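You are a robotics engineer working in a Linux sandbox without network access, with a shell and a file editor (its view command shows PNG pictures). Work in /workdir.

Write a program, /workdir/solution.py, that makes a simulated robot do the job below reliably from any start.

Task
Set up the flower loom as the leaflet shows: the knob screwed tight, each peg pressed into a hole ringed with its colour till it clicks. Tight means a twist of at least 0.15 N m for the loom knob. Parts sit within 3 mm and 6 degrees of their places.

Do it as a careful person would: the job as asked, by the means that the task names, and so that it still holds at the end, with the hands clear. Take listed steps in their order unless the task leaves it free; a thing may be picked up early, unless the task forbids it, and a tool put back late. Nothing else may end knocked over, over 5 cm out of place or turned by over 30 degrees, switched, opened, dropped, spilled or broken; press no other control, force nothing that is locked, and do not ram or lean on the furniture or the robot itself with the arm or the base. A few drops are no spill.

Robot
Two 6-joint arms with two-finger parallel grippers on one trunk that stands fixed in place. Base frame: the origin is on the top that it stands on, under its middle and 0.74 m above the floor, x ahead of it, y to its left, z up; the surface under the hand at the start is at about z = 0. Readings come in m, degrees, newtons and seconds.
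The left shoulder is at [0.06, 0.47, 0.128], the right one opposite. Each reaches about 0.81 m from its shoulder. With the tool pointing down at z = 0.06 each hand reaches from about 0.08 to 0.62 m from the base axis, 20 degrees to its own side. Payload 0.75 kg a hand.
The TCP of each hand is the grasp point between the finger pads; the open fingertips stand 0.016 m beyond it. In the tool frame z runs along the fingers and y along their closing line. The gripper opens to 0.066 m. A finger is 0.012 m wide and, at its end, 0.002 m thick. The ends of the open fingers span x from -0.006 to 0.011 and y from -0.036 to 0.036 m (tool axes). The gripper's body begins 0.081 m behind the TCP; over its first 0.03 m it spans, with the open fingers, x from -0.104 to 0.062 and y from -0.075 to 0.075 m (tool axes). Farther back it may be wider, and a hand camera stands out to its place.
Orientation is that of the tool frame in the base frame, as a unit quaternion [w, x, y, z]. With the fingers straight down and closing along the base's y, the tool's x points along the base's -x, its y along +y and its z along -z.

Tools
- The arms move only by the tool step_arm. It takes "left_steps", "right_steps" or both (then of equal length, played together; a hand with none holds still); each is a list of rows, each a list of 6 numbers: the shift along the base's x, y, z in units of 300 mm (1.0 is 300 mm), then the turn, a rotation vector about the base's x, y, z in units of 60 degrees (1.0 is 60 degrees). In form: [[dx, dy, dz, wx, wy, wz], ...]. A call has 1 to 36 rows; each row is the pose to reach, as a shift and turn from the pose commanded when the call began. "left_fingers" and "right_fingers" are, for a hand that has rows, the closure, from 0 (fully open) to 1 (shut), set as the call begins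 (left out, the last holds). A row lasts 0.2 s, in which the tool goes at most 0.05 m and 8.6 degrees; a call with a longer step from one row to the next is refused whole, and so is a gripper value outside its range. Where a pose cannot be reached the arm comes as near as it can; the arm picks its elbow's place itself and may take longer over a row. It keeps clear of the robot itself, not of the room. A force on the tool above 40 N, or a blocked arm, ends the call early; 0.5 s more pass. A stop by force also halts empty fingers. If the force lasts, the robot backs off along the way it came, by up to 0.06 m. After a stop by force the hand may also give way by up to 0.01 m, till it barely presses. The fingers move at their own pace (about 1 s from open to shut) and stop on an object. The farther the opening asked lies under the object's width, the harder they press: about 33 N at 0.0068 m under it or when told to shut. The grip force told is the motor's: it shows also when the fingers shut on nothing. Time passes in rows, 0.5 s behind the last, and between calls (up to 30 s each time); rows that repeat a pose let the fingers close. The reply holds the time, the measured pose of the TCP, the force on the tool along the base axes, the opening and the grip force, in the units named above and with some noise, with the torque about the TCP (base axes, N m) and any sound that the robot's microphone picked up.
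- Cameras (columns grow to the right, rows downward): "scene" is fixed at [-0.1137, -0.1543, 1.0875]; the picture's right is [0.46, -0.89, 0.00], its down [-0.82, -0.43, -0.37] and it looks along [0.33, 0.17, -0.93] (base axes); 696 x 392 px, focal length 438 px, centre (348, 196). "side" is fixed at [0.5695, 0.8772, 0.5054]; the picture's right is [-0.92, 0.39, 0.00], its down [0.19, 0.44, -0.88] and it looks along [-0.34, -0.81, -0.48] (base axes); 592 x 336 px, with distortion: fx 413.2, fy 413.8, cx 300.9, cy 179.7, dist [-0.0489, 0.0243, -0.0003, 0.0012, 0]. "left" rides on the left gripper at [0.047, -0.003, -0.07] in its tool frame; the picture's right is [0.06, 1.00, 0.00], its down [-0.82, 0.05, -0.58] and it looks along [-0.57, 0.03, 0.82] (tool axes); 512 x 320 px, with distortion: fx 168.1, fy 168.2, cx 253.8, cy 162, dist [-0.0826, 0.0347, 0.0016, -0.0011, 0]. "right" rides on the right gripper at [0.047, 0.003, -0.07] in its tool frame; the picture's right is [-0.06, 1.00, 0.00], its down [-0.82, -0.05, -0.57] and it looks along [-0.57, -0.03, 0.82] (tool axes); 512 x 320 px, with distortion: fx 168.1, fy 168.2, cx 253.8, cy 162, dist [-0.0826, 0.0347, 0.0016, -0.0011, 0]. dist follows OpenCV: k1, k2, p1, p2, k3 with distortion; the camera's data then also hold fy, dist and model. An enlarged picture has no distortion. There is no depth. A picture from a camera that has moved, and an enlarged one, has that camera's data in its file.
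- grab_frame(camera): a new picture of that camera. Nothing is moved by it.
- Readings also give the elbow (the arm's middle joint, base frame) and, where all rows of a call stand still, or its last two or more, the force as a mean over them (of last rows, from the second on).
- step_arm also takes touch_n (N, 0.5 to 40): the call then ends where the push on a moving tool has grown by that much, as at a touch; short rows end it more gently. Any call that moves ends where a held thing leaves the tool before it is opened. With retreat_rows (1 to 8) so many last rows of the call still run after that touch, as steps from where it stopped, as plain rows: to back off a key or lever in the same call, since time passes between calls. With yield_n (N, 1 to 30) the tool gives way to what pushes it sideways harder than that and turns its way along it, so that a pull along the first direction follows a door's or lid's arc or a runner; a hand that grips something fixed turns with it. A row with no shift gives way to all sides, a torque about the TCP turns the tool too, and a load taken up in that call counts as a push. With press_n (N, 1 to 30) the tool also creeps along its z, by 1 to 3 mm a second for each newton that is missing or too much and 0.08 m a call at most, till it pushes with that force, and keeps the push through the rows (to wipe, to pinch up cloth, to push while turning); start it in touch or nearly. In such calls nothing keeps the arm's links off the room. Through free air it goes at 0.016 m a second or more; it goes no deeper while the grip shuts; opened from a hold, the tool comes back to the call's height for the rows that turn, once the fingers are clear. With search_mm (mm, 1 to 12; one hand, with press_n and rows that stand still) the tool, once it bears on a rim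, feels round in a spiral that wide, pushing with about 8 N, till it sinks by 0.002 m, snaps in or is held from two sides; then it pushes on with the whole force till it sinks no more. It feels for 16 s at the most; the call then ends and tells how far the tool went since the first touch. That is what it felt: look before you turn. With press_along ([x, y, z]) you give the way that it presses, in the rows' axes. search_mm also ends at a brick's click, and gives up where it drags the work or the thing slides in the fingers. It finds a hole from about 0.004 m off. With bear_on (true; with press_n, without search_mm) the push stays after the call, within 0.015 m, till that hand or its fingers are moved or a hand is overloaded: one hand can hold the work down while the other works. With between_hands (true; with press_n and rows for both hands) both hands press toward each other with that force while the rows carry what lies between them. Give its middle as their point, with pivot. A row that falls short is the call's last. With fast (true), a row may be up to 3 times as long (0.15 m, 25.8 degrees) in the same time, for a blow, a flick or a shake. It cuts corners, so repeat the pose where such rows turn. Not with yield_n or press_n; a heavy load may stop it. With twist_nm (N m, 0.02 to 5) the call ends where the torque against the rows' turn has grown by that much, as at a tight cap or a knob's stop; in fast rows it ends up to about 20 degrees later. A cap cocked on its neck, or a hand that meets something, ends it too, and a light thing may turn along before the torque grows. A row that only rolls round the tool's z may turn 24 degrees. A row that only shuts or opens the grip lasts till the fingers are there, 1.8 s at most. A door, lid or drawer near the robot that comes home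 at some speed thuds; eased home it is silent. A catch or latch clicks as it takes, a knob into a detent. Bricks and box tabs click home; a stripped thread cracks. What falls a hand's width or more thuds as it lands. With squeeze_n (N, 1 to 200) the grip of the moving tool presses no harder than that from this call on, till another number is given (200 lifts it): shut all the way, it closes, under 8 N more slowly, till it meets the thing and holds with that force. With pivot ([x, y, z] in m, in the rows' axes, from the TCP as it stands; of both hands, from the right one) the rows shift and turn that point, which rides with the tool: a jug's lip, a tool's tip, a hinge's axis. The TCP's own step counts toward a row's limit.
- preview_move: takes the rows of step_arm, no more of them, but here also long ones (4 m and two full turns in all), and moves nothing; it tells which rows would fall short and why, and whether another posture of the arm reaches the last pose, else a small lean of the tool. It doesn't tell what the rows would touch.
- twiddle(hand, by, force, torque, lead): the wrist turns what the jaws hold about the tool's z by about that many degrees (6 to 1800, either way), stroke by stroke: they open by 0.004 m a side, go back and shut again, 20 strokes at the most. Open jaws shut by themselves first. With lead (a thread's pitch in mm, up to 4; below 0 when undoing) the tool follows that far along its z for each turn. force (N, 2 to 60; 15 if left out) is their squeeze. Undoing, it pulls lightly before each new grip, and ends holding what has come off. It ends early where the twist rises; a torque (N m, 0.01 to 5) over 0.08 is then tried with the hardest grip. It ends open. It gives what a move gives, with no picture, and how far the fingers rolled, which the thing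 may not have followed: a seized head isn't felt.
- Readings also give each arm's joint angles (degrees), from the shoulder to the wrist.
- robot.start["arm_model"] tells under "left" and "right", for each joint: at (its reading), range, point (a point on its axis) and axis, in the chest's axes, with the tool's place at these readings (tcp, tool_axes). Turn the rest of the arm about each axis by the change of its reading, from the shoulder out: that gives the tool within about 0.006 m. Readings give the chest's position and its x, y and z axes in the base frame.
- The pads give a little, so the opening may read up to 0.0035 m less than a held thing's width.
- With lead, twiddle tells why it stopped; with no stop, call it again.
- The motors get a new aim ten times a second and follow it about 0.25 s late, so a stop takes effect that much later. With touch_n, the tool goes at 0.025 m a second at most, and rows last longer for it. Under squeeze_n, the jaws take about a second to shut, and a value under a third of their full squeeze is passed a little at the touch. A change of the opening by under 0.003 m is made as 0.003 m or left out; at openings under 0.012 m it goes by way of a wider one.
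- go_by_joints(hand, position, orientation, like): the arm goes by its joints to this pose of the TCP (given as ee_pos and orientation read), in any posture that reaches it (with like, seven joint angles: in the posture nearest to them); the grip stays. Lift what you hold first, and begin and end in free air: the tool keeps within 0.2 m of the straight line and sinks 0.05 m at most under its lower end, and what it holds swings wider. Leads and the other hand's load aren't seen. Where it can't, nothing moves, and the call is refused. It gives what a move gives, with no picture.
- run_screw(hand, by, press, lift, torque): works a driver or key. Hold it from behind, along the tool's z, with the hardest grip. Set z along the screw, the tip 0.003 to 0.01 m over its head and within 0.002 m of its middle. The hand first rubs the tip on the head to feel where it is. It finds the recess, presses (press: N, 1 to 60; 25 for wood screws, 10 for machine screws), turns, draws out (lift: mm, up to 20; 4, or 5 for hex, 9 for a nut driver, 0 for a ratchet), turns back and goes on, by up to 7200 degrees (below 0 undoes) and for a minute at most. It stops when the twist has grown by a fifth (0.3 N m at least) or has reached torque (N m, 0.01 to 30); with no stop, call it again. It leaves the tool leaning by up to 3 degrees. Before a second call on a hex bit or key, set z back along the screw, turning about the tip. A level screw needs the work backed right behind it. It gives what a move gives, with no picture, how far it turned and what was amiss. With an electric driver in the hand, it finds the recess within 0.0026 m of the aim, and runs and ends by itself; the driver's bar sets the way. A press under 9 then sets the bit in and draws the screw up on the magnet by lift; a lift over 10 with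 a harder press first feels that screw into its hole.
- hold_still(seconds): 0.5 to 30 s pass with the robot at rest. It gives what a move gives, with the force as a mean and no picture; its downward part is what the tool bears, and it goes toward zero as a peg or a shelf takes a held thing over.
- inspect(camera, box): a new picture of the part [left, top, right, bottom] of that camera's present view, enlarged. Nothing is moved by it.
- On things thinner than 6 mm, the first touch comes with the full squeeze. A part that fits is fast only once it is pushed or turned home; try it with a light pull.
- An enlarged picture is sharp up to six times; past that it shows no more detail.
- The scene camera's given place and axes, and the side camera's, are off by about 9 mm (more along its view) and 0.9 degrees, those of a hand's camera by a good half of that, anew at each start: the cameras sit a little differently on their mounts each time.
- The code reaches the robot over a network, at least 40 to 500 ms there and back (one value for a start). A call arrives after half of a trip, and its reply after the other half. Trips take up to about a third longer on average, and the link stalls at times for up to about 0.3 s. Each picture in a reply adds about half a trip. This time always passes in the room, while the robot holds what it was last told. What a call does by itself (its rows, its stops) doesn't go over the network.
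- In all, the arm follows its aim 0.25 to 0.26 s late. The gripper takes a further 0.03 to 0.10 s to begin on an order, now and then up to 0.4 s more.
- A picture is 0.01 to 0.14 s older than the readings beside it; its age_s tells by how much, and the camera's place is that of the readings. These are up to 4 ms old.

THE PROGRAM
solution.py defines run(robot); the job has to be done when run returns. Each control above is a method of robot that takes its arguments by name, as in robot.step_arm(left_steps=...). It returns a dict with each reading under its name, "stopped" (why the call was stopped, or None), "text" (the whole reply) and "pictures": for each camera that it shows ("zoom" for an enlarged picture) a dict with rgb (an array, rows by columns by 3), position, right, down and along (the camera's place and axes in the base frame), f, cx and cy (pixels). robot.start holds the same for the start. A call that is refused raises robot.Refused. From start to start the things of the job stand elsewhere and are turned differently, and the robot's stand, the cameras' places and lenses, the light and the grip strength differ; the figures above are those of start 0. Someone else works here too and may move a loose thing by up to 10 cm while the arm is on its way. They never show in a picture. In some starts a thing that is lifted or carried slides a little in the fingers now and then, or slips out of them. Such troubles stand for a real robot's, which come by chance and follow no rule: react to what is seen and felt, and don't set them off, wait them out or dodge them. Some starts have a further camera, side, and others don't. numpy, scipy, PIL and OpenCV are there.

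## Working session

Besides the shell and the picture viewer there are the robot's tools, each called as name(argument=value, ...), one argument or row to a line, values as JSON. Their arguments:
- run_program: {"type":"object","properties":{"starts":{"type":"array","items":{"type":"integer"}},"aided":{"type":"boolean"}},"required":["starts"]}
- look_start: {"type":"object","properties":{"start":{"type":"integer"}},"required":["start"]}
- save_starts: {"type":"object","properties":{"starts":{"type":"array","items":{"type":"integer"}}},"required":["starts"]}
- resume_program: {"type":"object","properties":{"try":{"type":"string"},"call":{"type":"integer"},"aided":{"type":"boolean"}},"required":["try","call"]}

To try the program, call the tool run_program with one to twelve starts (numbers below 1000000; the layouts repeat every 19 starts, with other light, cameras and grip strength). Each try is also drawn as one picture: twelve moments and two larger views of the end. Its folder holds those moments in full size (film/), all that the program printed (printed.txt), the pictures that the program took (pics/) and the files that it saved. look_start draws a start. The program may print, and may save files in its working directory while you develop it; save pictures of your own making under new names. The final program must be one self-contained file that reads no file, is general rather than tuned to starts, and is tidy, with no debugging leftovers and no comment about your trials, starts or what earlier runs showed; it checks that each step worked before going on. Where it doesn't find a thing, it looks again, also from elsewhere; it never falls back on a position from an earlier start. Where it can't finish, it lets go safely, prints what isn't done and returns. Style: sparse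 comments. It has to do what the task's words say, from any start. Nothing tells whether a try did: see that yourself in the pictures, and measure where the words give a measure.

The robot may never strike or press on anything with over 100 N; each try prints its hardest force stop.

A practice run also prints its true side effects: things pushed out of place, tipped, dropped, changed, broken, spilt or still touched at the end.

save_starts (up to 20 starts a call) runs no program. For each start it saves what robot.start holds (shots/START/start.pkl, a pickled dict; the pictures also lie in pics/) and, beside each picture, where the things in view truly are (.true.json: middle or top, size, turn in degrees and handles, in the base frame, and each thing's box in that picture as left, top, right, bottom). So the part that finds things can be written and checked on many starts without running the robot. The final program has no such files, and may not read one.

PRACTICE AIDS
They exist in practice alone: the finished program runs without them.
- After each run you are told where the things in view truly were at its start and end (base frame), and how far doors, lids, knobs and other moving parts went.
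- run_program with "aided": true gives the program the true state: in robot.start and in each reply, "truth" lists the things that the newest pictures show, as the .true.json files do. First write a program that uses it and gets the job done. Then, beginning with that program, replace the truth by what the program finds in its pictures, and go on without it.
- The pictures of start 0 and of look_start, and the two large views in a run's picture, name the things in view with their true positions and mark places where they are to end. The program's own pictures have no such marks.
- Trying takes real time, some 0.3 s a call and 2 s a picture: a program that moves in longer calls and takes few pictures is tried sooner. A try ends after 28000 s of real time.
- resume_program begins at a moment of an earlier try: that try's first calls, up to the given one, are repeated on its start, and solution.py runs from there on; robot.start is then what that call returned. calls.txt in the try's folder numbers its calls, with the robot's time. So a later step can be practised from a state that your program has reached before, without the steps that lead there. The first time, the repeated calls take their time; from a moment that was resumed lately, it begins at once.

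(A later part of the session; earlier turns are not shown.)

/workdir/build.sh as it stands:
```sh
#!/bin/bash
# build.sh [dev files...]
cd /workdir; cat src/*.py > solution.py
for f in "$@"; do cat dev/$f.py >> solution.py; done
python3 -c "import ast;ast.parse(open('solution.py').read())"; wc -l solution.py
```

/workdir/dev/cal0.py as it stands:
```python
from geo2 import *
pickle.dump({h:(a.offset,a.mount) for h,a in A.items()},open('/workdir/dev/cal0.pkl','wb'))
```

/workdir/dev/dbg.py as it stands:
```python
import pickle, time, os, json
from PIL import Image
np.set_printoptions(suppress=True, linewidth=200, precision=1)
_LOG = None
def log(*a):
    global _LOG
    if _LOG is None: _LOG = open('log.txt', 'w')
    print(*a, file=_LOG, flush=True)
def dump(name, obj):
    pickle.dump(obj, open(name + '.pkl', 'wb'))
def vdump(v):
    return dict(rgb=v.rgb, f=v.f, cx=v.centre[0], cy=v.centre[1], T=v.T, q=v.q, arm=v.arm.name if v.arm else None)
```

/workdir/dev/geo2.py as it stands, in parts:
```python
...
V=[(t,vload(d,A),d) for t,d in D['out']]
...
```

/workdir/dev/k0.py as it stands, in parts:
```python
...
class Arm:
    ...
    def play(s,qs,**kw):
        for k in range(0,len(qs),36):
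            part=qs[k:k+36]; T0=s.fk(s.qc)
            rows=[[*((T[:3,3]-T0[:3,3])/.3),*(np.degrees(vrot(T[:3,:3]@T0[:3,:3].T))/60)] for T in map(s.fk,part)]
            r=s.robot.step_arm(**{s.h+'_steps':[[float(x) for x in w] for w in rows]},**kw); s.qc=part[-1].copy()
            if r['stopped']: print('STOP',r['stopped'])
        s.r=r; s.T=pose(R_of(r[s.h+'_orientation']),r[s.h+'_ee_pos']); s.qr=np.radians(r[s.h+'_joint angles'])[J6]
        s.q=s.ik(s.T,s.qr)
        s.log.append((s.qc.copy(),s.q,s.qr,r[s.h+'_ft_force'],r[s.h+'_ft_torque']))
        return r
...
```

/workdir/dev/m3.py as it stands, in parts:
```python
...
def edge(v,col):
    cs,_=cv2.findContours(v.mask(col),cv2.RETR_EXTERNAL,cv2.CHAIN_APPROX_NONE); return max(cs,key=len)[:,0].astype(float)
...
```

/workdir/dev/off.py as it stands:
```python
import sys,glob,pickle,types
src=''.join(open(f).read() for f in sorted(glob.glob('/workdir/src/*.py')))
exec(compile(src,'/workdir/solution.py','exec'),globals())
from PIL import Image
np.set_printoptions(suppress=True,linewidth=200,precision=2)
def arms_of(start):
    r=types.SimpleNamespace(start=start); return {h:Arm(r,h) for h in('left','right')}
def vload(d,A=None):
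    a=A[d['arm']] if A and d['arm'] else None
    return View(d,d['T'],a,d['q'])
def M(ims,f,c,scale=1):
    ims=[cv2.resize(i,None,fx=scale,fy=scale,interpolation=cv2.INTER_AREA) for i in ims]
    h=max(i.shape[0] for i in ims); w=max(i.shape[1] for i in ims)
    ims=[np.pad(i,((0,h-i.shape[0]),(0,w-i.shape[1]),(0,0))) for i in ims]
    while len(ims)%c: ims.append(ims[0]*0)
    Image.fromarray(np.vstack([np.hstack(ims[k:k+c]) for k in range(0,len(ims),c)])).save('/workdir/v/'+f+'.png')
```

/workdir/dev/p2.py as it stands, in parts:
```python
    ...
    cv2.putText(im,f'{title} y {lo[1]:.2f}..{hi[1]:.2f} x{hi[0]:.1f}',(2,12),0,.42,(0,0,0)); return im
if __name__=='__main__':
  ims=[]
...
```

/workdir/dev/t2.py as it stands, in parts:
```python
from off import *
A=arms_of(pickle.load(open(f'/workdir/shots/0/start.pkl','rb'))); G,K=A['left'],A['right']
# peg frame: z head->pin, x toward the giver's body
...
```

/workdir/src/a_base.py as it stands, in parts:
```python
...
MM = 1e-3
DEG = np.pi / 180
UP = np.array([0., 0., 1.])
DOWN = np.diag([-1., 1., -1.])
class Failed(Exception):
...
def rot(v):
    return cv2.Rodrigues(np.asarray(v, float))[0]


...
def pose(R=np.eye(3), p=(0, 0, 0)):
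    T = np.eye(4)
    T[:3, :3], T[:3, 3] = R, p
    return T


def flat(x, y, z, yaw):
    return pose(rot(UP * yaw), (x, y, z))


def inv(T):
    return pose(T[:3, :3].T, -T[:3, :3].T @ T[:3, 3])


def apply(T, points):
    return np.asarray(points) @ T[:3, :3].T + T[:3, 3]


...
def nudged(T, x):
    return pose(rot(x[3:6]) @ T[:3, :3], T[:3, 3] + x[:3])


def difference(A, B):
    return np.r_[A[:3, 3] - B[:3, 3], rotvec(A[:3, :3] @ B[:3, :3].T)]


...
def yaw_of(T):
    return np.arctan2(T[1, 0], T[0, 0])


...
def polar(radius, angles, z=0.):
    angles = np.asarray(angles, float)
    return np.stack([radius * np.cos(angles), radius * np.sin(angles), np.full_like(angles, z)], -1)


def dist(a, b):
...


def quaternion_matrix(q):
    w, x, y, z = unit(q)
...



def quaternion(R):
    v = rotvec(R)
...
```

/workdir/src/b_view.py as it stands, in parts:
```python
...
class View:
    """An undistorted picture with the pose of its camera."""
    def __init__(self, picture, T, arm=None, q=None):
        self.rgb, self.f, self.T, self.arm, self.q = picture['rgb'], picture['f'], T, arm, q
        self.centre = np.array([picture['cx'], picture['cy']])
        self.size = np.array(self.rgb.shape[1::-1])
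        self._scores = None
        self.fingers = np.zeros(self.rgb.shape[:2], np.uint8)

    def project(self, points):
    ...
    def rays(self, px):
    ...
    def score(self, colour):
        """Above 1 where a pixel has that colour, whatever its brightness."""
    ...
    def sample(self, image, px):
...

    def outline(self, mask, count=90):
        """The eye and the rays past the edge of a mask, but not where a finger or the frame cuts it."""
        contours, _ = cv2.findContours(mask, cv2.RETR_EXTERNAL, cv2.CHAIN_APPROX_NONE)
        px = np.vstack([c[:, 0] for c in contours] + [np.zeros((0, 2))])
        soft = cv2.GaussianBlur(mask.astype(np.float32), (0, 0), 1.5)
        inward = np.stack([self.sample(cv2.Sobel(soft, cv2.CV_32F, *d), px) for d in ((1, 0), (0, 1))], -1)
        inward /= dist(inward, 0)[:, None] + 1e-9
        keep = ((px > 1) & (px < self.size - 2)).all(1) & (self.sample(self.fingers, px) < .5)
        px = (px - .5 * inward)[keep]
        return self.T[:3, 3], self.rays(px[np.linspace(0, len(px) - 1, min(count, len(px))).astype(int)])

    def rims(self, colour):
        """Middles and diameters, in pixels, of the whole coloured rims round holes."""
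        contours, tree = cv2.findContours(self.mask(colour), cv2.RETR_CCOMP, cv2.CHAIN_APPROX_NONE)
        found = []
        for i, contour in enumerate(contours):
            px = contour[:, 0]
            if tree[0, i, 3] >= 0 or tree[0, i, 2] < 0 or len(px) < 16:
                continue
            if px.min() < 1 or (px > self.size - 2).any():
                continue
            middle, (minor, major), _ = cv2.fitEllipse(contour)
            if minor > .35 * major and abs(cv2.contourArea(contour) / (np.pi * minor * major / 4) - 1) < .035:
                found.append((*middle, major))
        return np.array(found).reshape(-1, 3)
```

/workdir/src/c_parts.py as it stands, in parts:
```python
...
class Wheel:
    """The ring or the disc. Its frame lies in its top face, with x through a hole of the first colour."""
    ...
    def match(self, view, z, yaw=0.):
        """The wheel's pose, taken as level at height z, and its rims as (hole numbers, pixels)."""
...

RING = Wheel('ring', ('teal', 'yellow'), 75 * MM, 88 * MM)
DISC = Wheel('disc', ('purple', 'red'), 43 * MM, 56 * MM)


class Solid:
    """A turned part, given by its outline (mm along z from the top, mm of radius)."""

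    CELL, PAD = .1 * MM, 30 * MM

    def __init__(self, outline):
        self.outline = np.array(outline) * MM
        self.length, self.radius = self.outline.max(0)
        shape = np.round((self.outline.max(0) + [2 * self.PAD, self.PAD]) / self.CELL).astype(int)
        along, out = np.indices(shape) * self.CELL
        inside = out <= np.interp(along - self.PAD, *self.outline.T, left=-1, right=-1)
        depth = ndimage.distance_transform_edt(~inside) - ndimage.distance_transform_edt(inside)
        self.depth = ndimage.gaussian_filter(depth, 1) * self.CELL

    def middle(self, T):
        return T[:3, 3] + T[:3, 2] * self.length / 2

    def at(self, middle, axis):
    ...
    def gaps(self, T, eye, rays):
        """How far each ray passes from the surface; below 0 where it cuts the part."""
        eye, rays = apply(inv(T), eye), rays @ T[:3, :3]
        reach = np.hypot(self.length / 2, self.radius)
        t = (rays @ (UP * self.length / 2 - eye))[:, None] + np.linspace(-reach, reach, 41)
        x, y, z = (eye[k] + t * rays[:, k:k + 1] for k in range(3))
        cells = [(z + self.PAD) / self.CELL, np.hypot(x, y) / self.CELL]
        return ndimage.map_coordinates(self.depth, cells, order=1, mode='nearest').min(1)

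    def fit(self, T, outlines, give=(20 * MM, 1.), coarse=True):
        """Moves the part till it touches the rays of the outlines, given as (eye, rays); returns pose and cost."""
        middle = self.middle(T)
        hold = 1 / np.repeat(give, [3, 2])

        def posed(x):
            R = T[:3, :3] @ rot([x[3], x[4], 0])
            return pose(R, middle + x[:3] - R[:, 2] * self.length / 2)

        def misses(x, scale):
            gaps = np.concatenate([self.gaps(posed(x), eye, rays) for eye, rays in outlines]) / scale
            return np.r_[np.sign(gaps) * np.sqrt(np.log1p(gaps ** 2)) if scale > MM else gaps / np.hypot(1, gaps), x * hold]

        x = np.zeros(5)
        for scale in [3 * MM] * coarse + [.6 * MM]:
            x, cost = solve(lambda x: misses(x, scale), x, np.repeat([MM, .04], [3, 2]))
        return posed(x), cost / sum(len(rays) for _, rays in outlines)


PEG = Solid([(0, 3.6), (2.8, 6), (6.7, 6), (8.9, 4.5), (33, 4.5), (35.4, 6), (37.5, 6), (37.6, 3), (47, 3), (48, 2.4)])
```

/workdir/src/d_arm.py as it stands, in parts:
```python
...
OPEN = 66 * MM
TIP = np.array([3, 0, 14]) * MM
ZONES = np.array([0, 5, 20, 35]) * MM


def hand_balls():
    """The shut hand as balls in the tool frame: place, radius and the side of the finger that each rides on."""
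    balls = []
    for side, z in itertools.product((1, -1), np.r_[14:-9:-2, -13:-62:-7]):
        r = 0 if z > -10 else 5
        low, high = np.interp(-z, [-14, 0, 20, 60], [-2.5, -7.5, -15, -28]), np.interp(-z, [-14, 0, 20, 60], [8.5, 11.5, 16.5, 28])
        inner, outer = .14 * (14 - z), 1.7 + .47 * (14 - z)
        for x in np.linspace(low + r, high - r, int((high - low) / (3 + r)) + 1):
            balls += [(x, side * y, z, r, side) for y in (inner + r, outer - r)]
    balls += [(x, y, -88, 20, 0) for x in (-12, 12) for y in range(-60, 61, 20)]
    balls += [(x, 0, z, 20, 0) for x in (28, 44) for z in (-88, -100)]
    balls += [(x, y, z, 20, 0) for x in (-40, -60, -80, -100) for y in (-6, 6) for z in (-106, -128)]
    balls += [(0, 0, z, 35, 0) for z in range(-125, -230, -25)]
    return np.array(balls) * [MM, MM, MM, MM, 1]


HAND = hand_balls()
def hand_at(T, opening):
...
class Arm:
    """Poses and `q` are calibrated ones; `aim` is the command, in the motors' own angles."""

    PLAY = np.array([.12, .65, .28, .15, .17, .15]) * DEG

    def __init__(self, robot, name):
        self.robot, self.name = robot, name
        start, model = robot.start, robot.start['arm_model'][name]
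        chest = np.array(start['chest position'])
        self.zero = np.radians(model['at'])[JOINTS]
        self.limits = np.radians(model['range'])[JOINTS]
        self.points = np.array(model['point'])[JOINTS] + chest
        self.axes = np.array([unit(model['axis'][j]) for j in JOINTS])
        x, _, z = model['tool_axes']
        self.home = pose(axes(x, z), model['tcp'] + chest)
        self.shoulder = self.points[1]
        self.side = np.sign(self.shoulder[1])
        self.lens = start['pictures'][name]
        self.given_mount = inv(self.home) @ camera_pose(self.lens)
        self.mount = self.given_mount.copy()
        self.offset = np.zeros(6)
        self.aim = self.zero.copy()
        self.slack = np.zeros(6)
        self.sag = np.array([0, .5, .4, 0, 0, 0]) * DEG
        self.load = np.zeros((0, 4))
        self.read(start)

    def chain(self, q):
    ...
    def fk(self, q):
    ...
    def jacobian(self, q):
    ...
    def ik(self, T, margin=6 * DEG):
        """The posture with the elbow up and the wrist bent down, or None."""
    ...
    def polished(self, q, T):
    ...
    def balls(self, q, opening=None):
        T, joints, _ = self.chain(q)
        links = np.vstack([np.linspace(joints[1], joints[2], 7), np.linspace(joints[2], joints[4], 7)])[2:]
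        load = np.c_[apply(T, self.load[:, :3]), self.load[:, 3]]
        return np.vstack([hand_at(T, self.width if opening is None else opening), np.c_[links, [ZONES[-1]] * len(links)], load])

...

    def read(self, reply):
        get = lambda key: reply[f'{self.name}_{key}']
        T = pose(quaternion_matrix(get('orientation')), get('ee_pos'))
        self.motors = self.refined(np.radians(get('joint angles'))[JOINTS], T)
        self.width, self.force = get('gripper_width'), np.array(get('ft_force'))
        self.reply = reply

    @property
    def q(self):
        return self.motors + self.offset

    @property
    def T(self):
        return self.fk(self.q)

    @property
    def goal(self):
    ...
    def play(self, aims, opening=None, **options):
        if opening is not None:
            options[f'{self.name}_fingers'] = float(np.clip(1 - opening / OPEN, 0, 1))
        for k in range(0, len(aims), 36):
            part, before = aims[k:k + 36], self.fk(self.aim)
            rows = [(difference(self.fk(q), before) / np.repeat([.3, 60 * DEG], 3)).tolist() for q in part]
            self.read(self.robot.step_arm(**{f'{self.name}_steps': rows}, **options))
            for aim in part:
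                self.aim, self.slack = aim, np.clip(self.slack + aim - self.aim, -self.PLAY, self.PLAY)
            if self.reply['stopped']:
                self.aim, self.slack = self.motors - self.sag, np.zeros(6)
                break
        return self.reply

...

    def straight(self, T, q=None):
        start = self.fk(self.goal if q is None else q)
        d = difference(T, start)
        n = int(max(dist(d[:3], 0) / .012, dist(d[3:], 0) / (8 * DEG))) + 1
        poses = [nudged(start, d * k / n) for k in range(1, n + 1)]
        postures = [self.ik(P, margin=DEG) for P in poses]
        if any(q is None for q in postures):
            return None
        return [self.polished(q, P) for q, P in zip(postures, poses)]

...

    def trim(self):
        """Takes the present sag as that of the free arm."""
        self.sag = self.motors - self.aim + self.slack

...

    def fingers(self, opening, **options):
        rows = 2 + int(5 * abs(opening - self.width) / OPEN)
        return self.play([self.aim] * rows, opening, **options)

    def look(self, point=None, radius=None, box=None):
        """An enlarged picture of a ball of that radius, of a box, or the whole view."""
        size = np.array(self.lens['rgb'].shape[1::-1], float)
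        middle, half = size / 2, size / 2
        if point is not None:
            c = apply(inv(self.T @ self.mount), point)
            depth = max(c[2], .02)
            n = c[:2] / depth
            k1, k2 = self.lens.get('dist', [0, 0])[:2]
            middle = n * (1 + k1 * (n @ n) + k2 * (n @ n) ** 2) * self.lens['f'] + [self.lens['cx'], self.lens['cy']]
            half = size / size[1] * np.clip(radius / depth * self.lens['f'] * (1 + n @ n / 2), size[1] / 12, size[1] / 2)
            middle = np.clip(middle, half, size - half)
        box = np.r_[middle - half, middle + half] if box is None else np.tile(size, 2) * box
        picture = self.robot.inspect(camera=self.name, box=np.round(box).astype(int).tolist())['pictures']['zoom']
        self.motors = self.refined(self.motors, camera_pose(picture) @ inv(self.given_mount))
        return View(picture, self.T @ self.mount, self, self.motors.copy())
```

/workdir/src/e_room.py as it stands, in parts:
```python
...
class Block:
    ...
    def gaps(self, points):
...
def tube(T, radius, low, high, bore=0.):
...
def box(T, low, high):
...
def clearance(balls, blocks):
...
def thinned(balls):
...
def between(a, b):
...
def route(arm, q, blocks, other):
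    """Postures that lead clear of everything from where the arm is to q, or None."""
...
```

```bash
cd /workdir && python3 - <<'E'
s=open('src/b_view.py').read()
i=s.index('    def outline('); j=s.index('    def rims(')
s=s[:i]+'''    def edge(self, mask, count=120):
        """Points on the edge of a mask, where the picture is half way between the colours on both sides."""
        contours, _ = cv2.findContours(mask, cv2.RETR_EXTERNAL, cv2.CHAIN_APPROX_NONE)
        px = np.vstack([c[:, 0] for c in contours] + [np.zeros((0, 2))])
        px = px[((px > 3) & (px < self.size - 4)).all(1) & (self.sample(self.hidden, px) < .5)]
        px = px[np.linspace(0, len(px) - 1, min(count, len(px))).astype(int)]
        soft = cv2.GaussianBlur(mask.astype(np.float32), (0, 0), 2)
        inward = np.stack([self.sample(cv2.Sobel(soft, cv2.CV_32F, *d), px) for d in ((1, 0), (0, 1))], -1)
        inward /= dist(inward, 0)[:, None] + 1e-9
        steps = np.linspace(-3, 3, 13)[:, None]
        for _ in range(2):
            across = px[:, None] - inward[:, None] * steps
            colours = np.stack([self.sample(self.rgb[..., k].astype(np.float32), across) for k in range(3)], -1)
            colours -= colours[:, -2:].mean(1, keepdims=True)
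            contrast = colours[:, :2].mean(1)
            share = np.einsum('nkc,nc->nk', colours, contrast) / (dist(contrast, 0)[:, None] ** 2 + 1)
            px = px - inward * (np.clip(share, -.2, 1.2).mean(1, keepdims=True) - .5) * 6.5
        return px[dist(contrast, 0) > 14]

    def outline(self, mask, count=120):
        return self.T[:3, 3], self.rays(self.edge(mask, count))

    def hull(self, points):
        mask = np.zeros(self.rgb.shape[:2], np.uint8)
        px = np.clip(self.project(points), -4000, 4000)
        cv2.fillConvexPoly(mask, cv2.convexHull(np.round(px).astype(np.int32)), 1)
        return mask

'''+s[j:]
s=s.replace("self.fingers = np.zeros","self.hidden = np.zeros")
open('src/b_view.py','w').write(s)
E
cat > dev/m5.py <<'E'
from off import *
import json
A=arms_of(pickle.load(open('/workdir/shots/0/start.pkl','rb')))
for h,(o,m) in pickle.load(open('/workdir/dev/cal0.pkl','rb')).items(): A[h].offset,A[h].mount=o,m
def load(n,a):
    d=json.load(open(f'/workdir/runs/009_start0/pics/{n:03d}_zoom.json')); d['rgb']=np.array(Image.open(f'/workdir/runs/009_start0/pics/{n:03d}_zoom.png').convert('RGB')); return View(d,a.mount)
def blob(v,col,p):
    n,l,st,c=cv2.connectedComponentsWithStats(v.mask(col)); k=l[tuple(v.project(p).round().astype(int)[::-1])]; return (l==k).astype('u1')
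ims=[]
for n,h,w,T in ((24,'left',.0076,PEG.at(np.array([4.5,0,10])*MM,[-1,0,0])),*[(n,'right',.0105,PEG.at(np.array([9,0,28])*MM,[.27,0,.96])) for n in(45,49,50)]):
    v=load(n,A[h]); B=hand_at(np.eye(4),w)
    for s in(1,-1): v.hidden|=v.hull(B[(HAND[:,4]==s)&(HAND[:,3]==0),:3])
    m=blob(v,'purple',PEG.middle(T)); px=v.edge(m,200); o=(v.T[:3,3],v.rays(px))
    P,c=PEG.fit(T,[o],give=(5*MM,.2)); g=PEG.gaps(P,*o)*1e3
    print(n,PEG.middle(P)*1e3,P[:3,2].round(3),apply(P,UP*.048)*1e3,c,np.median(np.abs(g)))
    im=cv2.resize(np.clip(v.rgb*1.7,0,255).astype('u1'),None,fx=2,fy=2,interpolation=cv2.INTER_CUBIC)
    for p,k in zip(px,g): cv2.circle(im,tuple((p*2+.5).round().astype(int).tolist()),2,(0,255,0) if abs(k)<.12 else (255,0,0) if k>0 else (0,200,255),-1)
    cs,_=cv2.findContours(v.hidden,0,1); cv2.polylines(im,[c*2 for c in cs],True,(255,255,0)); ims.append(im[:,300:750])
M(ims,'a',4)
E
cd dev; python3 m5.py
```

```text
24 [ 4.57 -0.08 12.17] [-1.   -0.02 -0.01] [-19.42  -0.65  11.92] 0.04730001626117084 0.08327745940631334
45 [ 8.36  0.74 31.1 ] [0.3  0.   0.95] [15.64  0.84 53.97] 0.15325354646836833 0.09287408645609747
49 [ 8.33  0.58 31.33] [0.3  0.01 0.95] [15.61  0.87 54.2 ] 0.2286505411681484 0.17411478259487306
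50 [ 9.01  0.7  29.82] [0.29 0.01 0.96] [15.88  0.91 52.81] 0.19466146558384037 0.13248987250444286
```

View /workdir/v/a.png

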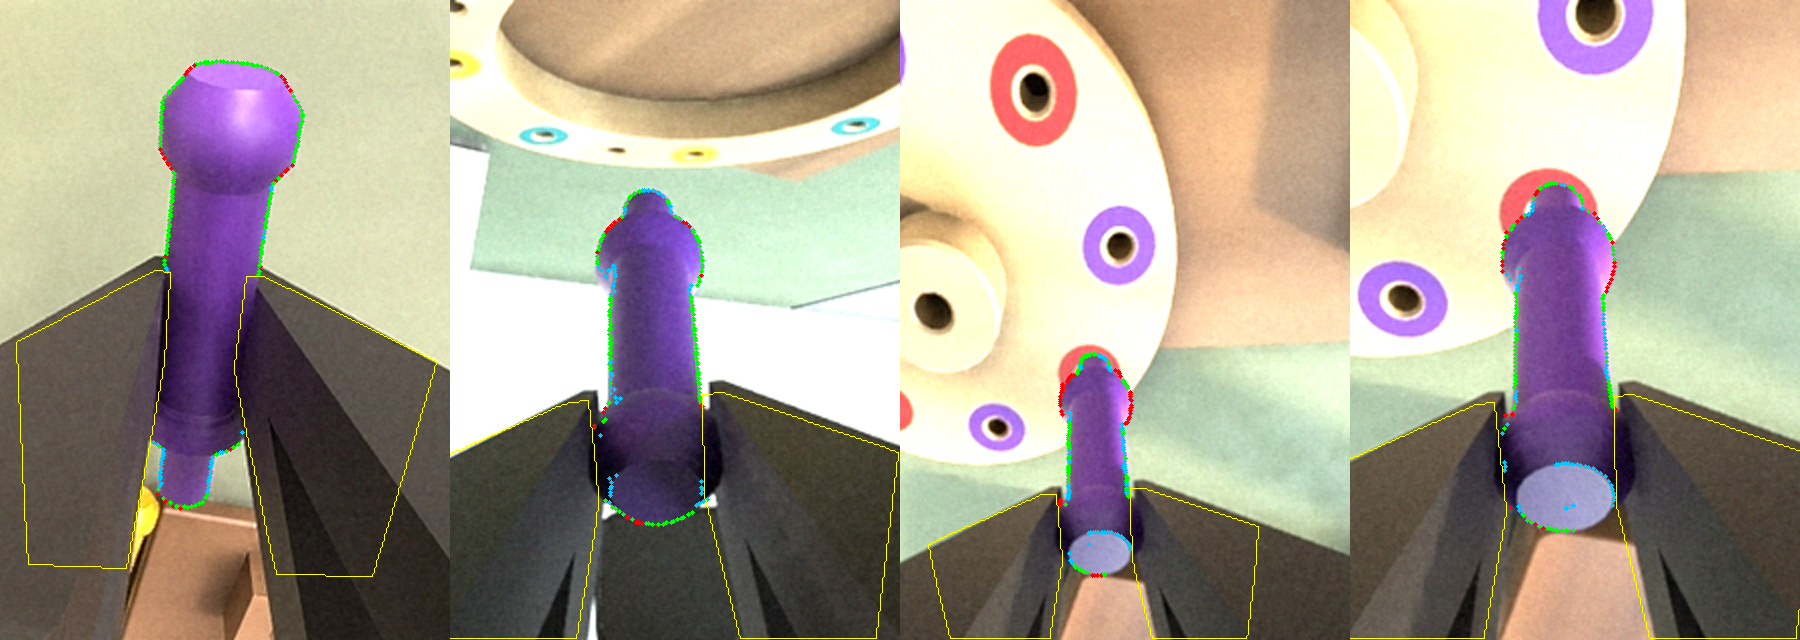

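```bash
cd /workdir && python3 - <<'E'
s=open('src/c_parts.py').read()
i=s.index("        t = (rays @ (UP"); j=s.index("    def fit(self")
s=s[:i]+'''        t = rays @ (UP * self.length / 2 - eye)
        for span in (np.linspace(-reach, reach, 31), np.linspace(-reach, reach, 13) / 18):
            x, y, z = (eye[k] + (t[:, None] + span) * rays[:, k:k + 1] for k in range(3))
            depth = ndimage.map_coordinates(self.depth, [(z + self.PAD) / self.CELL, np.hypot(x, y) / self.CELL], order=1, mode='nearest')
            t = t + span[depth.argmin(1)]
        return depth.min(1)

'''+s[j:]
i=s.index("        along, out = np.indices"); j=s.index("    def middle(")
s=s[:i]+'''        cells = np.moveaxis(np.indices(shape), 0, -1) * self.CELL - [self.PAD, 0]
        corners = np.vstack([[0, 0], self.outline, [self.length, 0]])
        self.depth = np.min([dist(cells, a + np.clip((cells - a) @ (b - a) / ((b - a) @ (b - a)), 0, 1)[..., None] * (b - a))
                             for a, b in zip(corners, corners[1:])], 0)
        self.depth[cells[..., 1] < np.interp(cells[..., 0], *self.outline.T, left=-1, right=-1)] *= -1

'''+s[j:]
s=s.replace("CELL, PAD = .1 * MM","CELL, PAD = .2 * MM")
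open('src/c_parts.py','w').write(s)
E
cat > dev/m4.py <<'E'
from geo2 import *
import json
def blob(v,col):
    n,l,st,_=cv2.connectedComponentsWithStats(v.mask(col)); return (l==1+st[1:,4].argmax()).astype('u1')
def load(n,a):
    d=json.load(open(f'/workdir/runs/009_start0/pics/{n:03d}_zoom.json')); d['rgb']=np.array(Image.open(f'/workdir/runs/009_start0/pics/{n:03d}_zoom.png').convert('RGB')); return View(d,a.mount)
O=[V[i][1].outline(blob(V[i][1],'purple'),400) for i in (28,29,30)]
T,c=PEG.fit(PEG.at(np.array([.139,.202,.01]),polar(1,0.)),O); Ts=[T]*3; print(PEG.middle(T)*1e3)
for n,h,w,T in ((24,'left',.0076,PEG.at(np.array([4.5,0,10])*MM,[-1,0,0])),*[(n,'right',.0105,PEG.at(np.array([9,0,28])*MM,[.27,0,.96])) for n in(45,50)]):
    v=load(n,A[h]); B=hand_at(np.eye(4),w)
    for s in(1,-1): v.hidden|=cv2.dilate(v.hull(B[(HAND[:,4]==s)&(HAND[:,3]==0),:3]),np.ones((9,9)))
    m=blob(v,'purple'); o=v.outline(m,400); P,c=PEG.fit(T,[o],give=(5*MM,.2)); k=np.abs(PEG.gaps(P,*o))<.35*MM; O.append((o[0],o[1][k])); Ts.append(P)
def mk(p): return Solid([(0,p[0]),(p[1],p[11]),(p[2],p[11]),(p[3],p[4]),(p[5],p[4]),(p[6],p[12]),(p[7],p[12]),(p[7]+.01,p[8]),(p[9],p[8]),(48,p[10])])
p=np.array([3.6,2.8,6.7,8.9,4.5,33,35.4,37.5,3,47,2.4,6,6])
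def all_(p,X):
    S=mk(p); return [S.gaps(nudged(t,np.r_[x[:3]*MM,t[:3,:2]@x[3:]*.04]),*o)*1e3 for t,o,x in zip(Ts,O,X)]
y=np.r_[p,np.zeros(5*len(O))]
f=lambda y: np.concatenate(all_(y[:13],y[13:].reshape(-1,5)))
r=least_squares(lambda y:np.r_[f(y),.05*y[13:]],y,loss='soft_l1',f_scale=.08,diff_step=None,jac=lambda y:np.array([np.r_[f(y+d*.05)-f(y-d*.05),.05*d[13:]*.1]/.1 for d in np.eye(len(y))]).T,max_nfev=10); y=r.x
print(y[:13],f(y).std())
for t,x in zip(Ts,y[13:].reshape(-1,5)): P=nudged(t,np.r_[x[:3]*MM,t[:3,:2]@x[3:]*.04]); print(PEG.middle(P)*1e3,P[:3,2].round(3),apply(P,UP*.048)*1e3)
E
cd dev; time python3 m4.py
```

```text
[134.39 197.45   6.87]
[ 3.87  2.62  6.5   8.63  4.41 32.69 35.17 36.8   2.91 47.    1.73  5.86  5.97] 0.0659568867031072
[134.72 196.74   5.5 ] [ 0.99  0.15 -0.03] [158.43 200.45   4.89]
[134.69 197.53   6.22] [ 0.99  0.16 -0.03] [158.36 201.44   5.57]
[134.76 197.38   5.9 ] [ 0.99  0.16 -0.03] [158.44 201.2    5.09]
[ 4.84 -0.22 10.94] [-1.   -0.02  0.01] [-19.15  -0.73  11.3 ]
[ 9.23  0.74 29.48] [0.28 0.   0.96] [15.98  0.81 52.51]
[ 9.8   0.7  28.37] [0.27 0.01 0.96] [16.18  0.92 51.5 ]
real	0m35.307s
user	0m34.967s
sys	0m3.298s
```

```bash
cd /workdir && python3 - <<'E'
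s=open('src/c_parts.py').read()
i=s.index('PEG = Solid')
s=s[:i]+'''PEG = Solid([(0, 3.9), (2.6, 5.9), (6.5, 5.9), (8.7, 4.4), (32.7, 4.4), (35.2, 6), (36.9, 6), (37, 2.9), (47, 2.9), (48, 1.8)])
'''
s=s.replace('''

RING = Wheel(''','''
    def misses(self, T, view, index, px):
        """How far, in mm, the rims were seen from where this pose puts them."""
        holes = apply(T, self.holes[index])
        return ((view.project(holes) - px) / view.scale(holes.mean(0)) / MM).ravel()

    def fit(self, T, sightings, give):
        """The pose that suits the sightings (view, hole numbers, pixels) and stays within `give` of T."""
        misses = lambda x: np.concatenate([self.misses(nudged(T, x), *s) for s in sightings] + [.15 * x / give])
        result = least_squares(misses, np.zeros(6), x_scale=give, loss='soft_l1', f_scale=.3)
        return nudged(T, result.x), np.median(np.abs(result.fun[:-6]))


RING = Wheel(''')
open('src/c_parts.py','w').write(s)

s=open('src/d_arm.py').read()
s=s.replace("TIP = np.array([3, 0, 14]) * MM\nZONES = np.array([0, 5, 20, 35]) * MM\n","TIP = np.array([3, 0, 15]) * MM\n")
s=s.replace("[ZONES[-1]] * len(links)","[35 * MM] * len(links)")
s=s.replace("    PLAY = np.array([.12, .65, .28, .15, .17, .15]) * DEG\n","    STIFFNESS = np.array([43, 265, 227, 10.4, 37, 10.4])\n    LIGHT = np.array([1, 0, 0, 1, 1, 1], bool)\n")
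s=s.replace("        self.sag = np.array([0, .5, .4, 0, 0, 0]) * DEG\n","        self.bias = np.zeros(6)\n")
i=s.index("    @property\n    def goal"); j=s.index("    def straight(")
s=s[:i]+'''    def stretch(self, q):
        return dist(self.chain(q)[1][4, :2], self.shoulder[:2])

    def sag(self, q):
        """Where the joints rest, beside their command, but for friction."""
        return np.array([0, 2.2 * self.stretch(q), .5, 0, 0, 0]) * DEG + self.bias

    def friction(self, q):
        return np.array([.11, .25 + self.stretch(q), .35, .15, .15, .15]) * DEG

    @property
    def goal(self):
        """The posture in which the present command should leave a free arm."""
        return self.aim + self.sag(self.aim) - self.slack + self.offset

    def trim(self):
        """Takes the present posture as that of the free arm."""
        self.bias = self.bias + self.q - self.goal

    def anchor(self):
        """Rows are relative to the last command; this makes that command a known one."""
        self.bias = np.zeros(6)
        self.aim = self.motors - self.sag(self.motors)
        T = self.fk(self.aim)
        self.read(self.robot.go_by_joints(hand=self.name, position=T[:3, 3].tolist(), orientation=quaternion(T).tolist()))
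        self.slack = np.clip(self.aim + self.sag(self.aim) - self.motors, -self.friction(self.aim), self.friction(self.aim))
        self.adrift = False

    def lose_track(self):
        self.aim, self.slack, self.adrift = self.motors - self.sag(self.motors), np.zeros(6), True

    def play(self, aims, opening=None, **options):
        if opening is not None:
            options[f'{self.name}_fingers'] = float(np.clip(1 - opening / OPEN, 0, 1))
        for k in range(0, len(aims), 36):
            part, before = aims[k:k + 36], self.fk(self.aim)
            rows = [(difference(self.fk(q), before) / np.repeat([.3, 60 * DEG], 3)).tolist() for q in part]
            self.read(self.robot.step_arm(**{f'{self.name}_steps': rows}, **options))
            if self.reply['stopped']:
                self.lose_track()
                break
            band = self.friction(part[-1])
            for aim in part:
                self.aim, self.slack = aim, np.clip(self.slack + aim - self.aim, -band, band)
        return self.reply

    def follow(self, postures, speed=.2, rest=2, **options):
        """Runs through postures with a soft start and end, leading each joint by its friction."""
        path = np.array([self.goal, *postures])
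        fine = np.concatenate([np.linspace(a, b, 6, endpoint=False) for a, b in zip(path, path[1:])] + [path[-1:]])
        poses = [self.fk(q) for q in fine]
        steps = np.array([difference(b, a) for a, b in zip(poses, poses[1:])])
        turn_rate = min(34, 10 + 150 * speed) * DEG
        seconds = np.maximum(dist(steps[:, :3], 0) / min(speed, .17), dist(steps[:, 3:], 0) / turn_rate)
        clock = np.r_[0, np.cumsum(np.maximum(seconds, np.abs(np.diff(fine, axis=0)).max(1) / (50 * DEG)) + 1e-9)]
        n = int(np.ceil(clock[-1] / .2))
        pace = np.ones(1) if n < 2 else np.r_[.5, np.ones(n - 1), .5]
        ticks = np.r_[0, np.cumsum(pace)] / pace.sum() * clock[-1]
        marks = np.array([np.interp(ticks, clock, column) for column in fine.T]).T - self.offset
        aims, slack = [], self.slack
        for before, q in zip(marks, marks[1:]):
            band = self.friction(q)
            slack = np.clip(slack + (q - before) * band / (.12 * DEG), -band, band)
            aims.append(q - self.sag(q) + slack)
        return self.play(aims + aims[-1:] * rest, **options)

'''+s[j:]
i=s.index("    def trim(self):\n        \"\"\"Takes the present sag"); j=s.index("    def fingers(")
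s=s[:i]+'''    def miss(self, T, point=TIP):
        return apply(inv(T) @ self.T, point) - point

    def settle(self, T, across=.7 * MM, along=1.5 * MM, point=TIP, tries=6):
        """Corrects the pose in free air till a point of the tool is where it should be."""
        for left in range(tries, -1, -1):
            self.trim()
            miss, turn = self.miss(T, point), difference(T, self.T)[3:]
            rough = abs(miss[2]) > along or dist(turn, 0) > 1.5 * DEG
            good = not rough and dist(miss[:2], 0) < across * (1 + .08 * (tries - left))
            if good or not left:
                return good
            F, J = self.jacobian(self.q)
            J[:3] = T[:3, :3].T @ (J[:3] + np.cross(J[3:].T, F[:3, :3] @ point).T)
            weigh = 1 / np.array([.15 * MM, .15 * MM, .3 * MM if rough else 5 * MM, *[.5 * DEG] * 3])
            A = np.vstack([J * weigh[:, None], np.diag(np.where(self.LIGHT, 1, 1 if rough else 500) / DEG)])
            step = np.linalg.lstsq(A, np.r_[np.r_[-miss, turn] * weigh, np.zeros(6)], rcond=None)[0]
            step *= (np.abs(step) * dist(J[:3].T, 0) > .2 * MM) | (np.abs(step) > .3 * DEG)
            # A joint that sticks cannot make a small step; it has to come from farther off.
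            band, way = self.friction(self.q), np.sign(step)
            aim = self.aim + step * (1 if rough else .8) + np.abs(way) * (way * band - self.slack)
            back = way * self.LIGHT * np.array([.5, 0, 0, .9, .8, .9]) * DEG * (np.abs(step) < .8 * DEG)
            self.play([aim - back * k for k in (1, 1, .5, .2, 0, 0)])

    def lean(self, q, force, rest=2):
        """Commands the posture q with so much more as makes the soft joints push with that force."""
        F, J = self.jacobian(q)
        torque = J.T @ np.r_[force, np.cross(F[:3, :3] @ TIP, force)]
        return self.follow([q + torque / self.STIFFNESS], .03, rest)

'''+s[j:]
s=s.replace("        self.load = np.zeros((0, 4))\n","        self.load = np.zeros((0, 4))\n        self.adrift = True\n")
s=s.replace('''    def look(self, point''','''    def viewpoint(self, target, R, distance, ahead=12 * DEG):
        """The pose with orientation R from which the target shows clear of the fingers."""
        return pose(R, target - R @ (np.array([-np.sin(ahead), 0, np.cos(ahead)]) * distance + self.mount[:3, 3]))

    def look(self, point''')
s=s.replace('''        return View(picture, self.T @ self.mount, self, self.motors.copy())
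''','''        view = View(picture, self.T @ self.mount, self, self.motors.copy())
        fingers = hand_at(self.T, self.width)[:, :3]
        for side in (1, -1):
            view.hidden |= view.hull(fingers[(HAND[:, 4] == side) & (HAND[:, 2] > -45 * MM)])
        grow = int(1.6 * MM * view.scale(self.T[:3, 3])) | 1
        view.hidden = cv2.dilate(view.hidden, np.ones((grow, grow)))
        return view

    def placed(self, view):
        view.T = self.fk(view.q + self.offset) @ self.mount
        return view
''')
s=s.replace("np.r_[14:-9:-2, -13:-62:-7]","np.r_[15:-9:-2, -13:-62:-7]").replace("[-14, 0, 20, 60]","[-15, 0, 20, 60]").replace("(14 - z)","(15 - z)")
open('src/d_arm.py','w').write(s)
E
cat > src/f_calib.py <<'E'


# ---------------------------------------------------------------- calibration

CORNER = np.array([8.5, 0, 15.5]) * MM


def fingertips(views):
    """The pixels of the two open fingers' inner tip corners, from pictures of one box with changing background."""
    view = views[0]
    lightest = np.max([v.score('light') / np.percentile(v.score('light'), 75) for v in views], 0)
    dark = np.percentile(lightest[-view.size[1] // 4:], 25)
    mask = cv2.morphologyEx((lightest < (dark + np.median(lightest[:view.size[1] // 4])) / 2).astype(np.uint8), cv2.MORPH_OPEN, np.ones((3, 3)))
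    count, labels, stats, _ = cv2.connectedComponentsWithStats(mask)
    corners = []
    for side in (-1, 1):
        low = labels[-3, :view.size[0] // 2] if side < 0 else labels[-3, view.size[0] // 2:]
        if not low.any():
            return None
        rows, columns = np.nonzero(labels == np.bincount(low[low > 0]).argmax())
        k = (rows + side * columns * .8).argmin()
        corners.append((columns[k], rows[k]))
    return np.array(corners, float)


def calibrate(arms, wheels, sightings, tips):
    """Fits joint offsets, camera mounts and the wheels' poses to the rims and fingertips seen; returns the misses."""
    start = dict(wheels)
    give = np.r_[np.tile([.05] * 6 + [5 * MM] * 3 + [.008] * 3, len(arms)), np.tile([.03, .03, 3 * MM, .03, .03, .1], len(wheels))]

    def misses(x):
        parts = iter(np.split(x, len(x) // 6))
        for arm in arms:
            arm.offset, mount = next(parts), next(parts)
            arm.mount = nudged(arm.given_mount, mount)
        for wheel in wheels:
            wheels[wheel] = nudged(start[wheel], next(parts))
        out = [wheel.misses(wheels[wheel], view.arm.placed(view), index, px) for wheel, view, index, px in sightings]
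        for view, width, px in tips:
            view.T = view.arm.mount
            out.append(((view.project(CORNER + np.outer([-.5, .5], [0, width, 0])) - px) / view.scale(CORNER) / MM).ravel())
        return out

    x = np.zeros(len(give))
    for loss, scale in (('soft_l1', 1), ('cauchy', .5)):
        x = least_squares(lambda x: np.r_[np.concatenate(misses(x)), .2 * x / give], x, x_scale=give, loss=loss,
                          f_scale=scale, max_nfev=40).x
    return np.array([np.median(np.abs(m)) for m in misses(x)[:len(sightings)]])
E
cat > src/h_job.py <<'E'


# ---------------------------------------------------------------- the job

class Job:
    def __init__(self, robot):
        self.robot = robot
        self.arms = [Arm(robot, name) for name in ('left', 'right')]
        self.wheels = {}
        self.views = []

    def other(self, arm):
        return self.arms[arm is self.arms[0]]

    def nearest(self, point):
        return min(self.arms, key=lambda arm: dist(point[:2], arm.shoulder[:2]))

    def obstacles(self):
        I = np.eye(4)
        blocks = [box(I, (-1, -1, -.1), (1, 1, 0)), box(I, (.7, -1, 0), (1, 1, 1)), box(I, (-1, -1, 0), (1, -.63, 1)),
                  box(I, (.5, -1, .52), (1, 1, 1)), tube(I, .045, 0, 1)]
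        blocks += [tube(flat(*arm.shoulder[:2], 0, 0), .06, 0, .15) for arm in self.arms]
        blocks += [box(I, (-.2, -.6, 0), (.7, .6, .08)), box(pose(rot([0, -55 * DEG, 0]), (.48, 0, 0)), (0, -.3, -.2), (.4, .3, 0))]
        return blocks

    def move(self, arm, T, **options):
        q = arm.ik(T, margin=2 * DEG)
        if arm.adrift:
            arm.anchor()
        path = None if q is None else route(arm, arm.polished(q, T), self.obstacles(), self.other(arm))
        if path is None:
            raise Failed(f'no way for the {arm.name} hand to {np.round(T[:3, 3], 3)}')
        arm.bias = arm.bias * 0
        if arm.follow(path, **options)['stopped']:
            raise Failed(f'the {arm.name} arm was stopped on its way')

    def park(self, arm, **options):
        self.move(arm, pose(DOWN, (.24, .36 * arm.side, .2)), **options)

    def fits(self, arm, T, margin, blocks):
        """The posture for a pose, if it is within reach and clear."""
        q = arm.ik(T)
        if q is None:
            return None
        balls, other = thinned(arm.balls(q)), self.other(arm)
        return q if clearance(balls, blocks) > margin and between(balls, thinned(other.balls(other.q))) > .04 else None

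    def survey(self, arm):
        """Pictures of the arm's half of the table, and of its fingertips against changing ground."""
        views, tips = [], []
        for x, y, yaw in ((.1, .22, -25), (.18, .34, 15), (.29, .25, -10), (.4, .33, 10), (.5, .27, -10)):
            self.move(arm, pose(rot(UP * yaw * DEG * arm.side) @ DOWN, (x, y * arm.side, .24)), opening=OPEN, rest=3)
            views += [arm.look(box=(left, 0, left + .45, .45)) for left in (.11, .44)]
            tips.append(arm.look(box=(.32, .25, .68, .61)))
        return views, tips

    def orbit(self, arm, wheel):
        """Sightings of a wheel from well spread postures."""
        sightings, blocks = [], self.obstacles()
        facing = np.arctan2(*(self.wheels[wheel][:3, 3] - arm.shoulder)[1::-1])
        for k, yaw in enumerate(np.linspace(-105, 105, 10) * DEG):
            middle = self.wheels[wheel][:3, 3]
            for swing, distance in itertools.product(np.array([0, 1, -1, 2, -2, 3]) * .9, (.28, .24) if k % 2 else (.21, .25)):
                T = arm.viewpoint(middle, rot(polar(24 * DEG, k * 2.4 + swing)) @ rot(UP * (facing + yaw)) @ DOWN, distance)
                if self.fits(arm, T, .025, blocks) is not None:
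                    sightings += self.sight(arm, wheel, T)
                    break
        return sightings

    def sight(self, arm, wheel, T):
        self.move(arm, T, rest=4)
        W = self.wheels[wheel]
        view = arm.look(W[:3, 3], wheel.radius + .025)
        found = wheel.match(view, W[2, 3], yaw_of(W))
        return [(wheel, view, *found[1:])] if found else []

    def prepare(self):
        for arm in self.arms:
            self.park(arm)
        tips, sightings, self.raw = [], [], []
        for arm in self.arms:
            views, close = self.survey(arm)
            self.views += views
            self.raw.append(close)
            px = fingertips(close)
            if px is not None:
                tips.append((close[0], arm.width, px))
            self.park(arm)
        for wheel in (RING, DISC):
            found = [m for m in (wheel.match(view, .02) for view in self.views) if m]
            self.wheels[wheel] = max(found, key=lambda m: len(m[1]))[0]
        for arm in self.arms:
            own, far = sorted(self.wheels, key=lambda w: dist(self.wheels[w][:3, 3], arm.shoulder))
            sightings += self.orbit(arm, own)
            middle, blocks = self.wheels[far][:3, 3], self.obstacles()
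            facing = np.arctan2(*(middle - arm.shoulder)[1::-1])
            for yaw in (-40 * DEG, 40 * DEG):
                for tilt, distance in itertools.product((30, 40), (.3, .36, .42)):
                    T = arm.viewpoint(middle, rot(UP * facing) @ rot([0, -tilt * DEG, 0]) @ rot(UP * yaw) @ DOWN, distance)
                    if self.fits(arm, T, .025, blocks) is not None:
                        sightings += self.sight(arm, far, T)
                        break
            self.park(arm)
        self.sightings, self.tips = sightings, tips
        self.misses = calibrate(self.arms, self.wheels, sightings, tips)
E
cat > dev/e5.py <<'E'
def run(robot):
    J = Job(robot)
    try:
        J.prepare()
        log(J.misses.round(2).tolist())
        for a in J.arms: log(np.degrees(a.offset), difference(a.mount, a.given_mount)*1e3)
        extra = []
        for a in J.arms:
            for y, t in ((.13, 25),):
                J.move(a, pose(rot([-t*DEG*a.side, 0, 0])@rot(UP*-90*DEG*a.side)@DOWN, [.3, y*a.side, .25]), rest=3); extra.append(a.look(box=(.15, 0, .85, .7)))
            J.park(a)
        J.views += extra
    finally:
        sc = robot.grab_frame(camera='scene')['pictures']['scene']
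        dump('e5', dict(start=robot.start, views=[vdump(v) for v in J.views], raw=[[vdump(v) for v in r] for r in J.raw], scene=sc, wheels={w.name: T for w, T in J.wheels.items()},
             sight=[(w.name, vdump(v), i, p) for w, v, i, p in getattr(J, 'sightings', [])], cal=[(a.offset, a.mount) for a in J.arms], width=[a.width for a in J.arms]))
E
sed -i 's/arm=v.arm.name if v.arm else None)/arm=v.arm.name if v.arm else None, hidden=v.hidden)/' dev/dbg.py
./build.sh dbg e5
cat > dev/fake.py <<'E'
# kinematic stand-in for the robot, to catch errors before a real try
from off import *
class Fake:
    class Refused(Exception): pass
    def __init__(s,n=0):
        s.start=pickle.load(open(f'/workdir/shots/{n}/start.pkl','rb')); s.A={h:Arm(s,h) for h in('left','right')}; s.T={h:a.fk(a.zero) for h,a in s.A.items()}; s.w=dict(left=OPEN,right=OPEN); s.t=0; s.n=0
    def reply(s):
        r=dict(t=s.t,stopped=None,text=''); s.n+=1
        for h,a in s.A.items():
            q=a.ik(s.T[h],margin=0); q=a.polished(q,s.T[h]); q=q+a.sag(q); T=a.fk(q)
            r.update({h+'_orientation':quaternion(T),h+'_ee_pos':T[:3,3],h+'_joint angles':np.degrees(np.insert(q,2,0)),h+'_gripper_width':s.w[h],h+'_ft_force':[0,0,0]}); a.motors=q
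        return r
    def go_by_joints(s,hand,position,orientation): s.T[hand]=pose(quaternion_matrix(orientation),position); return s.reply()
    def step_arm(s,**k):
        for h in s.A:
            if h+'_steps' in k:
                rows=np.array(k[h+'_steps'])*np.repeat([.3,60*DEG],3); P=[s.T[h]]+[nudged(s.T[h],r) for r in rows]; d=np.array([difference(b,a) for a,b in zip(P,P[1:])])
                assert dist(d[:,:3],0).max()<.05 and dist(d[:,3:],0).max()<8.6*DEG,d
                s.T[h]=P[-1]; s.t+=.2*len(rows)+.7
                if h+'_fingers' in k: s.w[h]=OPEN*(1-k[h+'_fingers'])
        return s.reply()
    def inspect(s,camera,box):
        a=s.A[camera]; C=a.T@a.given_mount; return dict(pictures=dict(zoom=dict(a.lens,position=C[:3,3],right=C[:3,0],along=C[:3,2])))
if __name__=='__main__':
    F=Fake(); J=Job(F)
    for a in J.arms: J.park(a)
    for a in J.arms: J.survey(a); J.park(a)
    for xy in ((.5,.4),(.36,.26),(.5,.2)):
        J.wheels={RING:flat(*xy,.02,0)}; n=[]; J.sight=lambda a,w,T:(J.move(a,T),n.append(1),[])[2]; J.orbit(J.arms[0],RING); print(len(n),F.t)
E
cd dev; time python3 fake.py
```

```text
878 solution.py
10 67.00000000000001
10 102.10000000000001
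10 132.10000000000002
real	0m2.620s
user	0m2.467s
sys	0m0.128s
```

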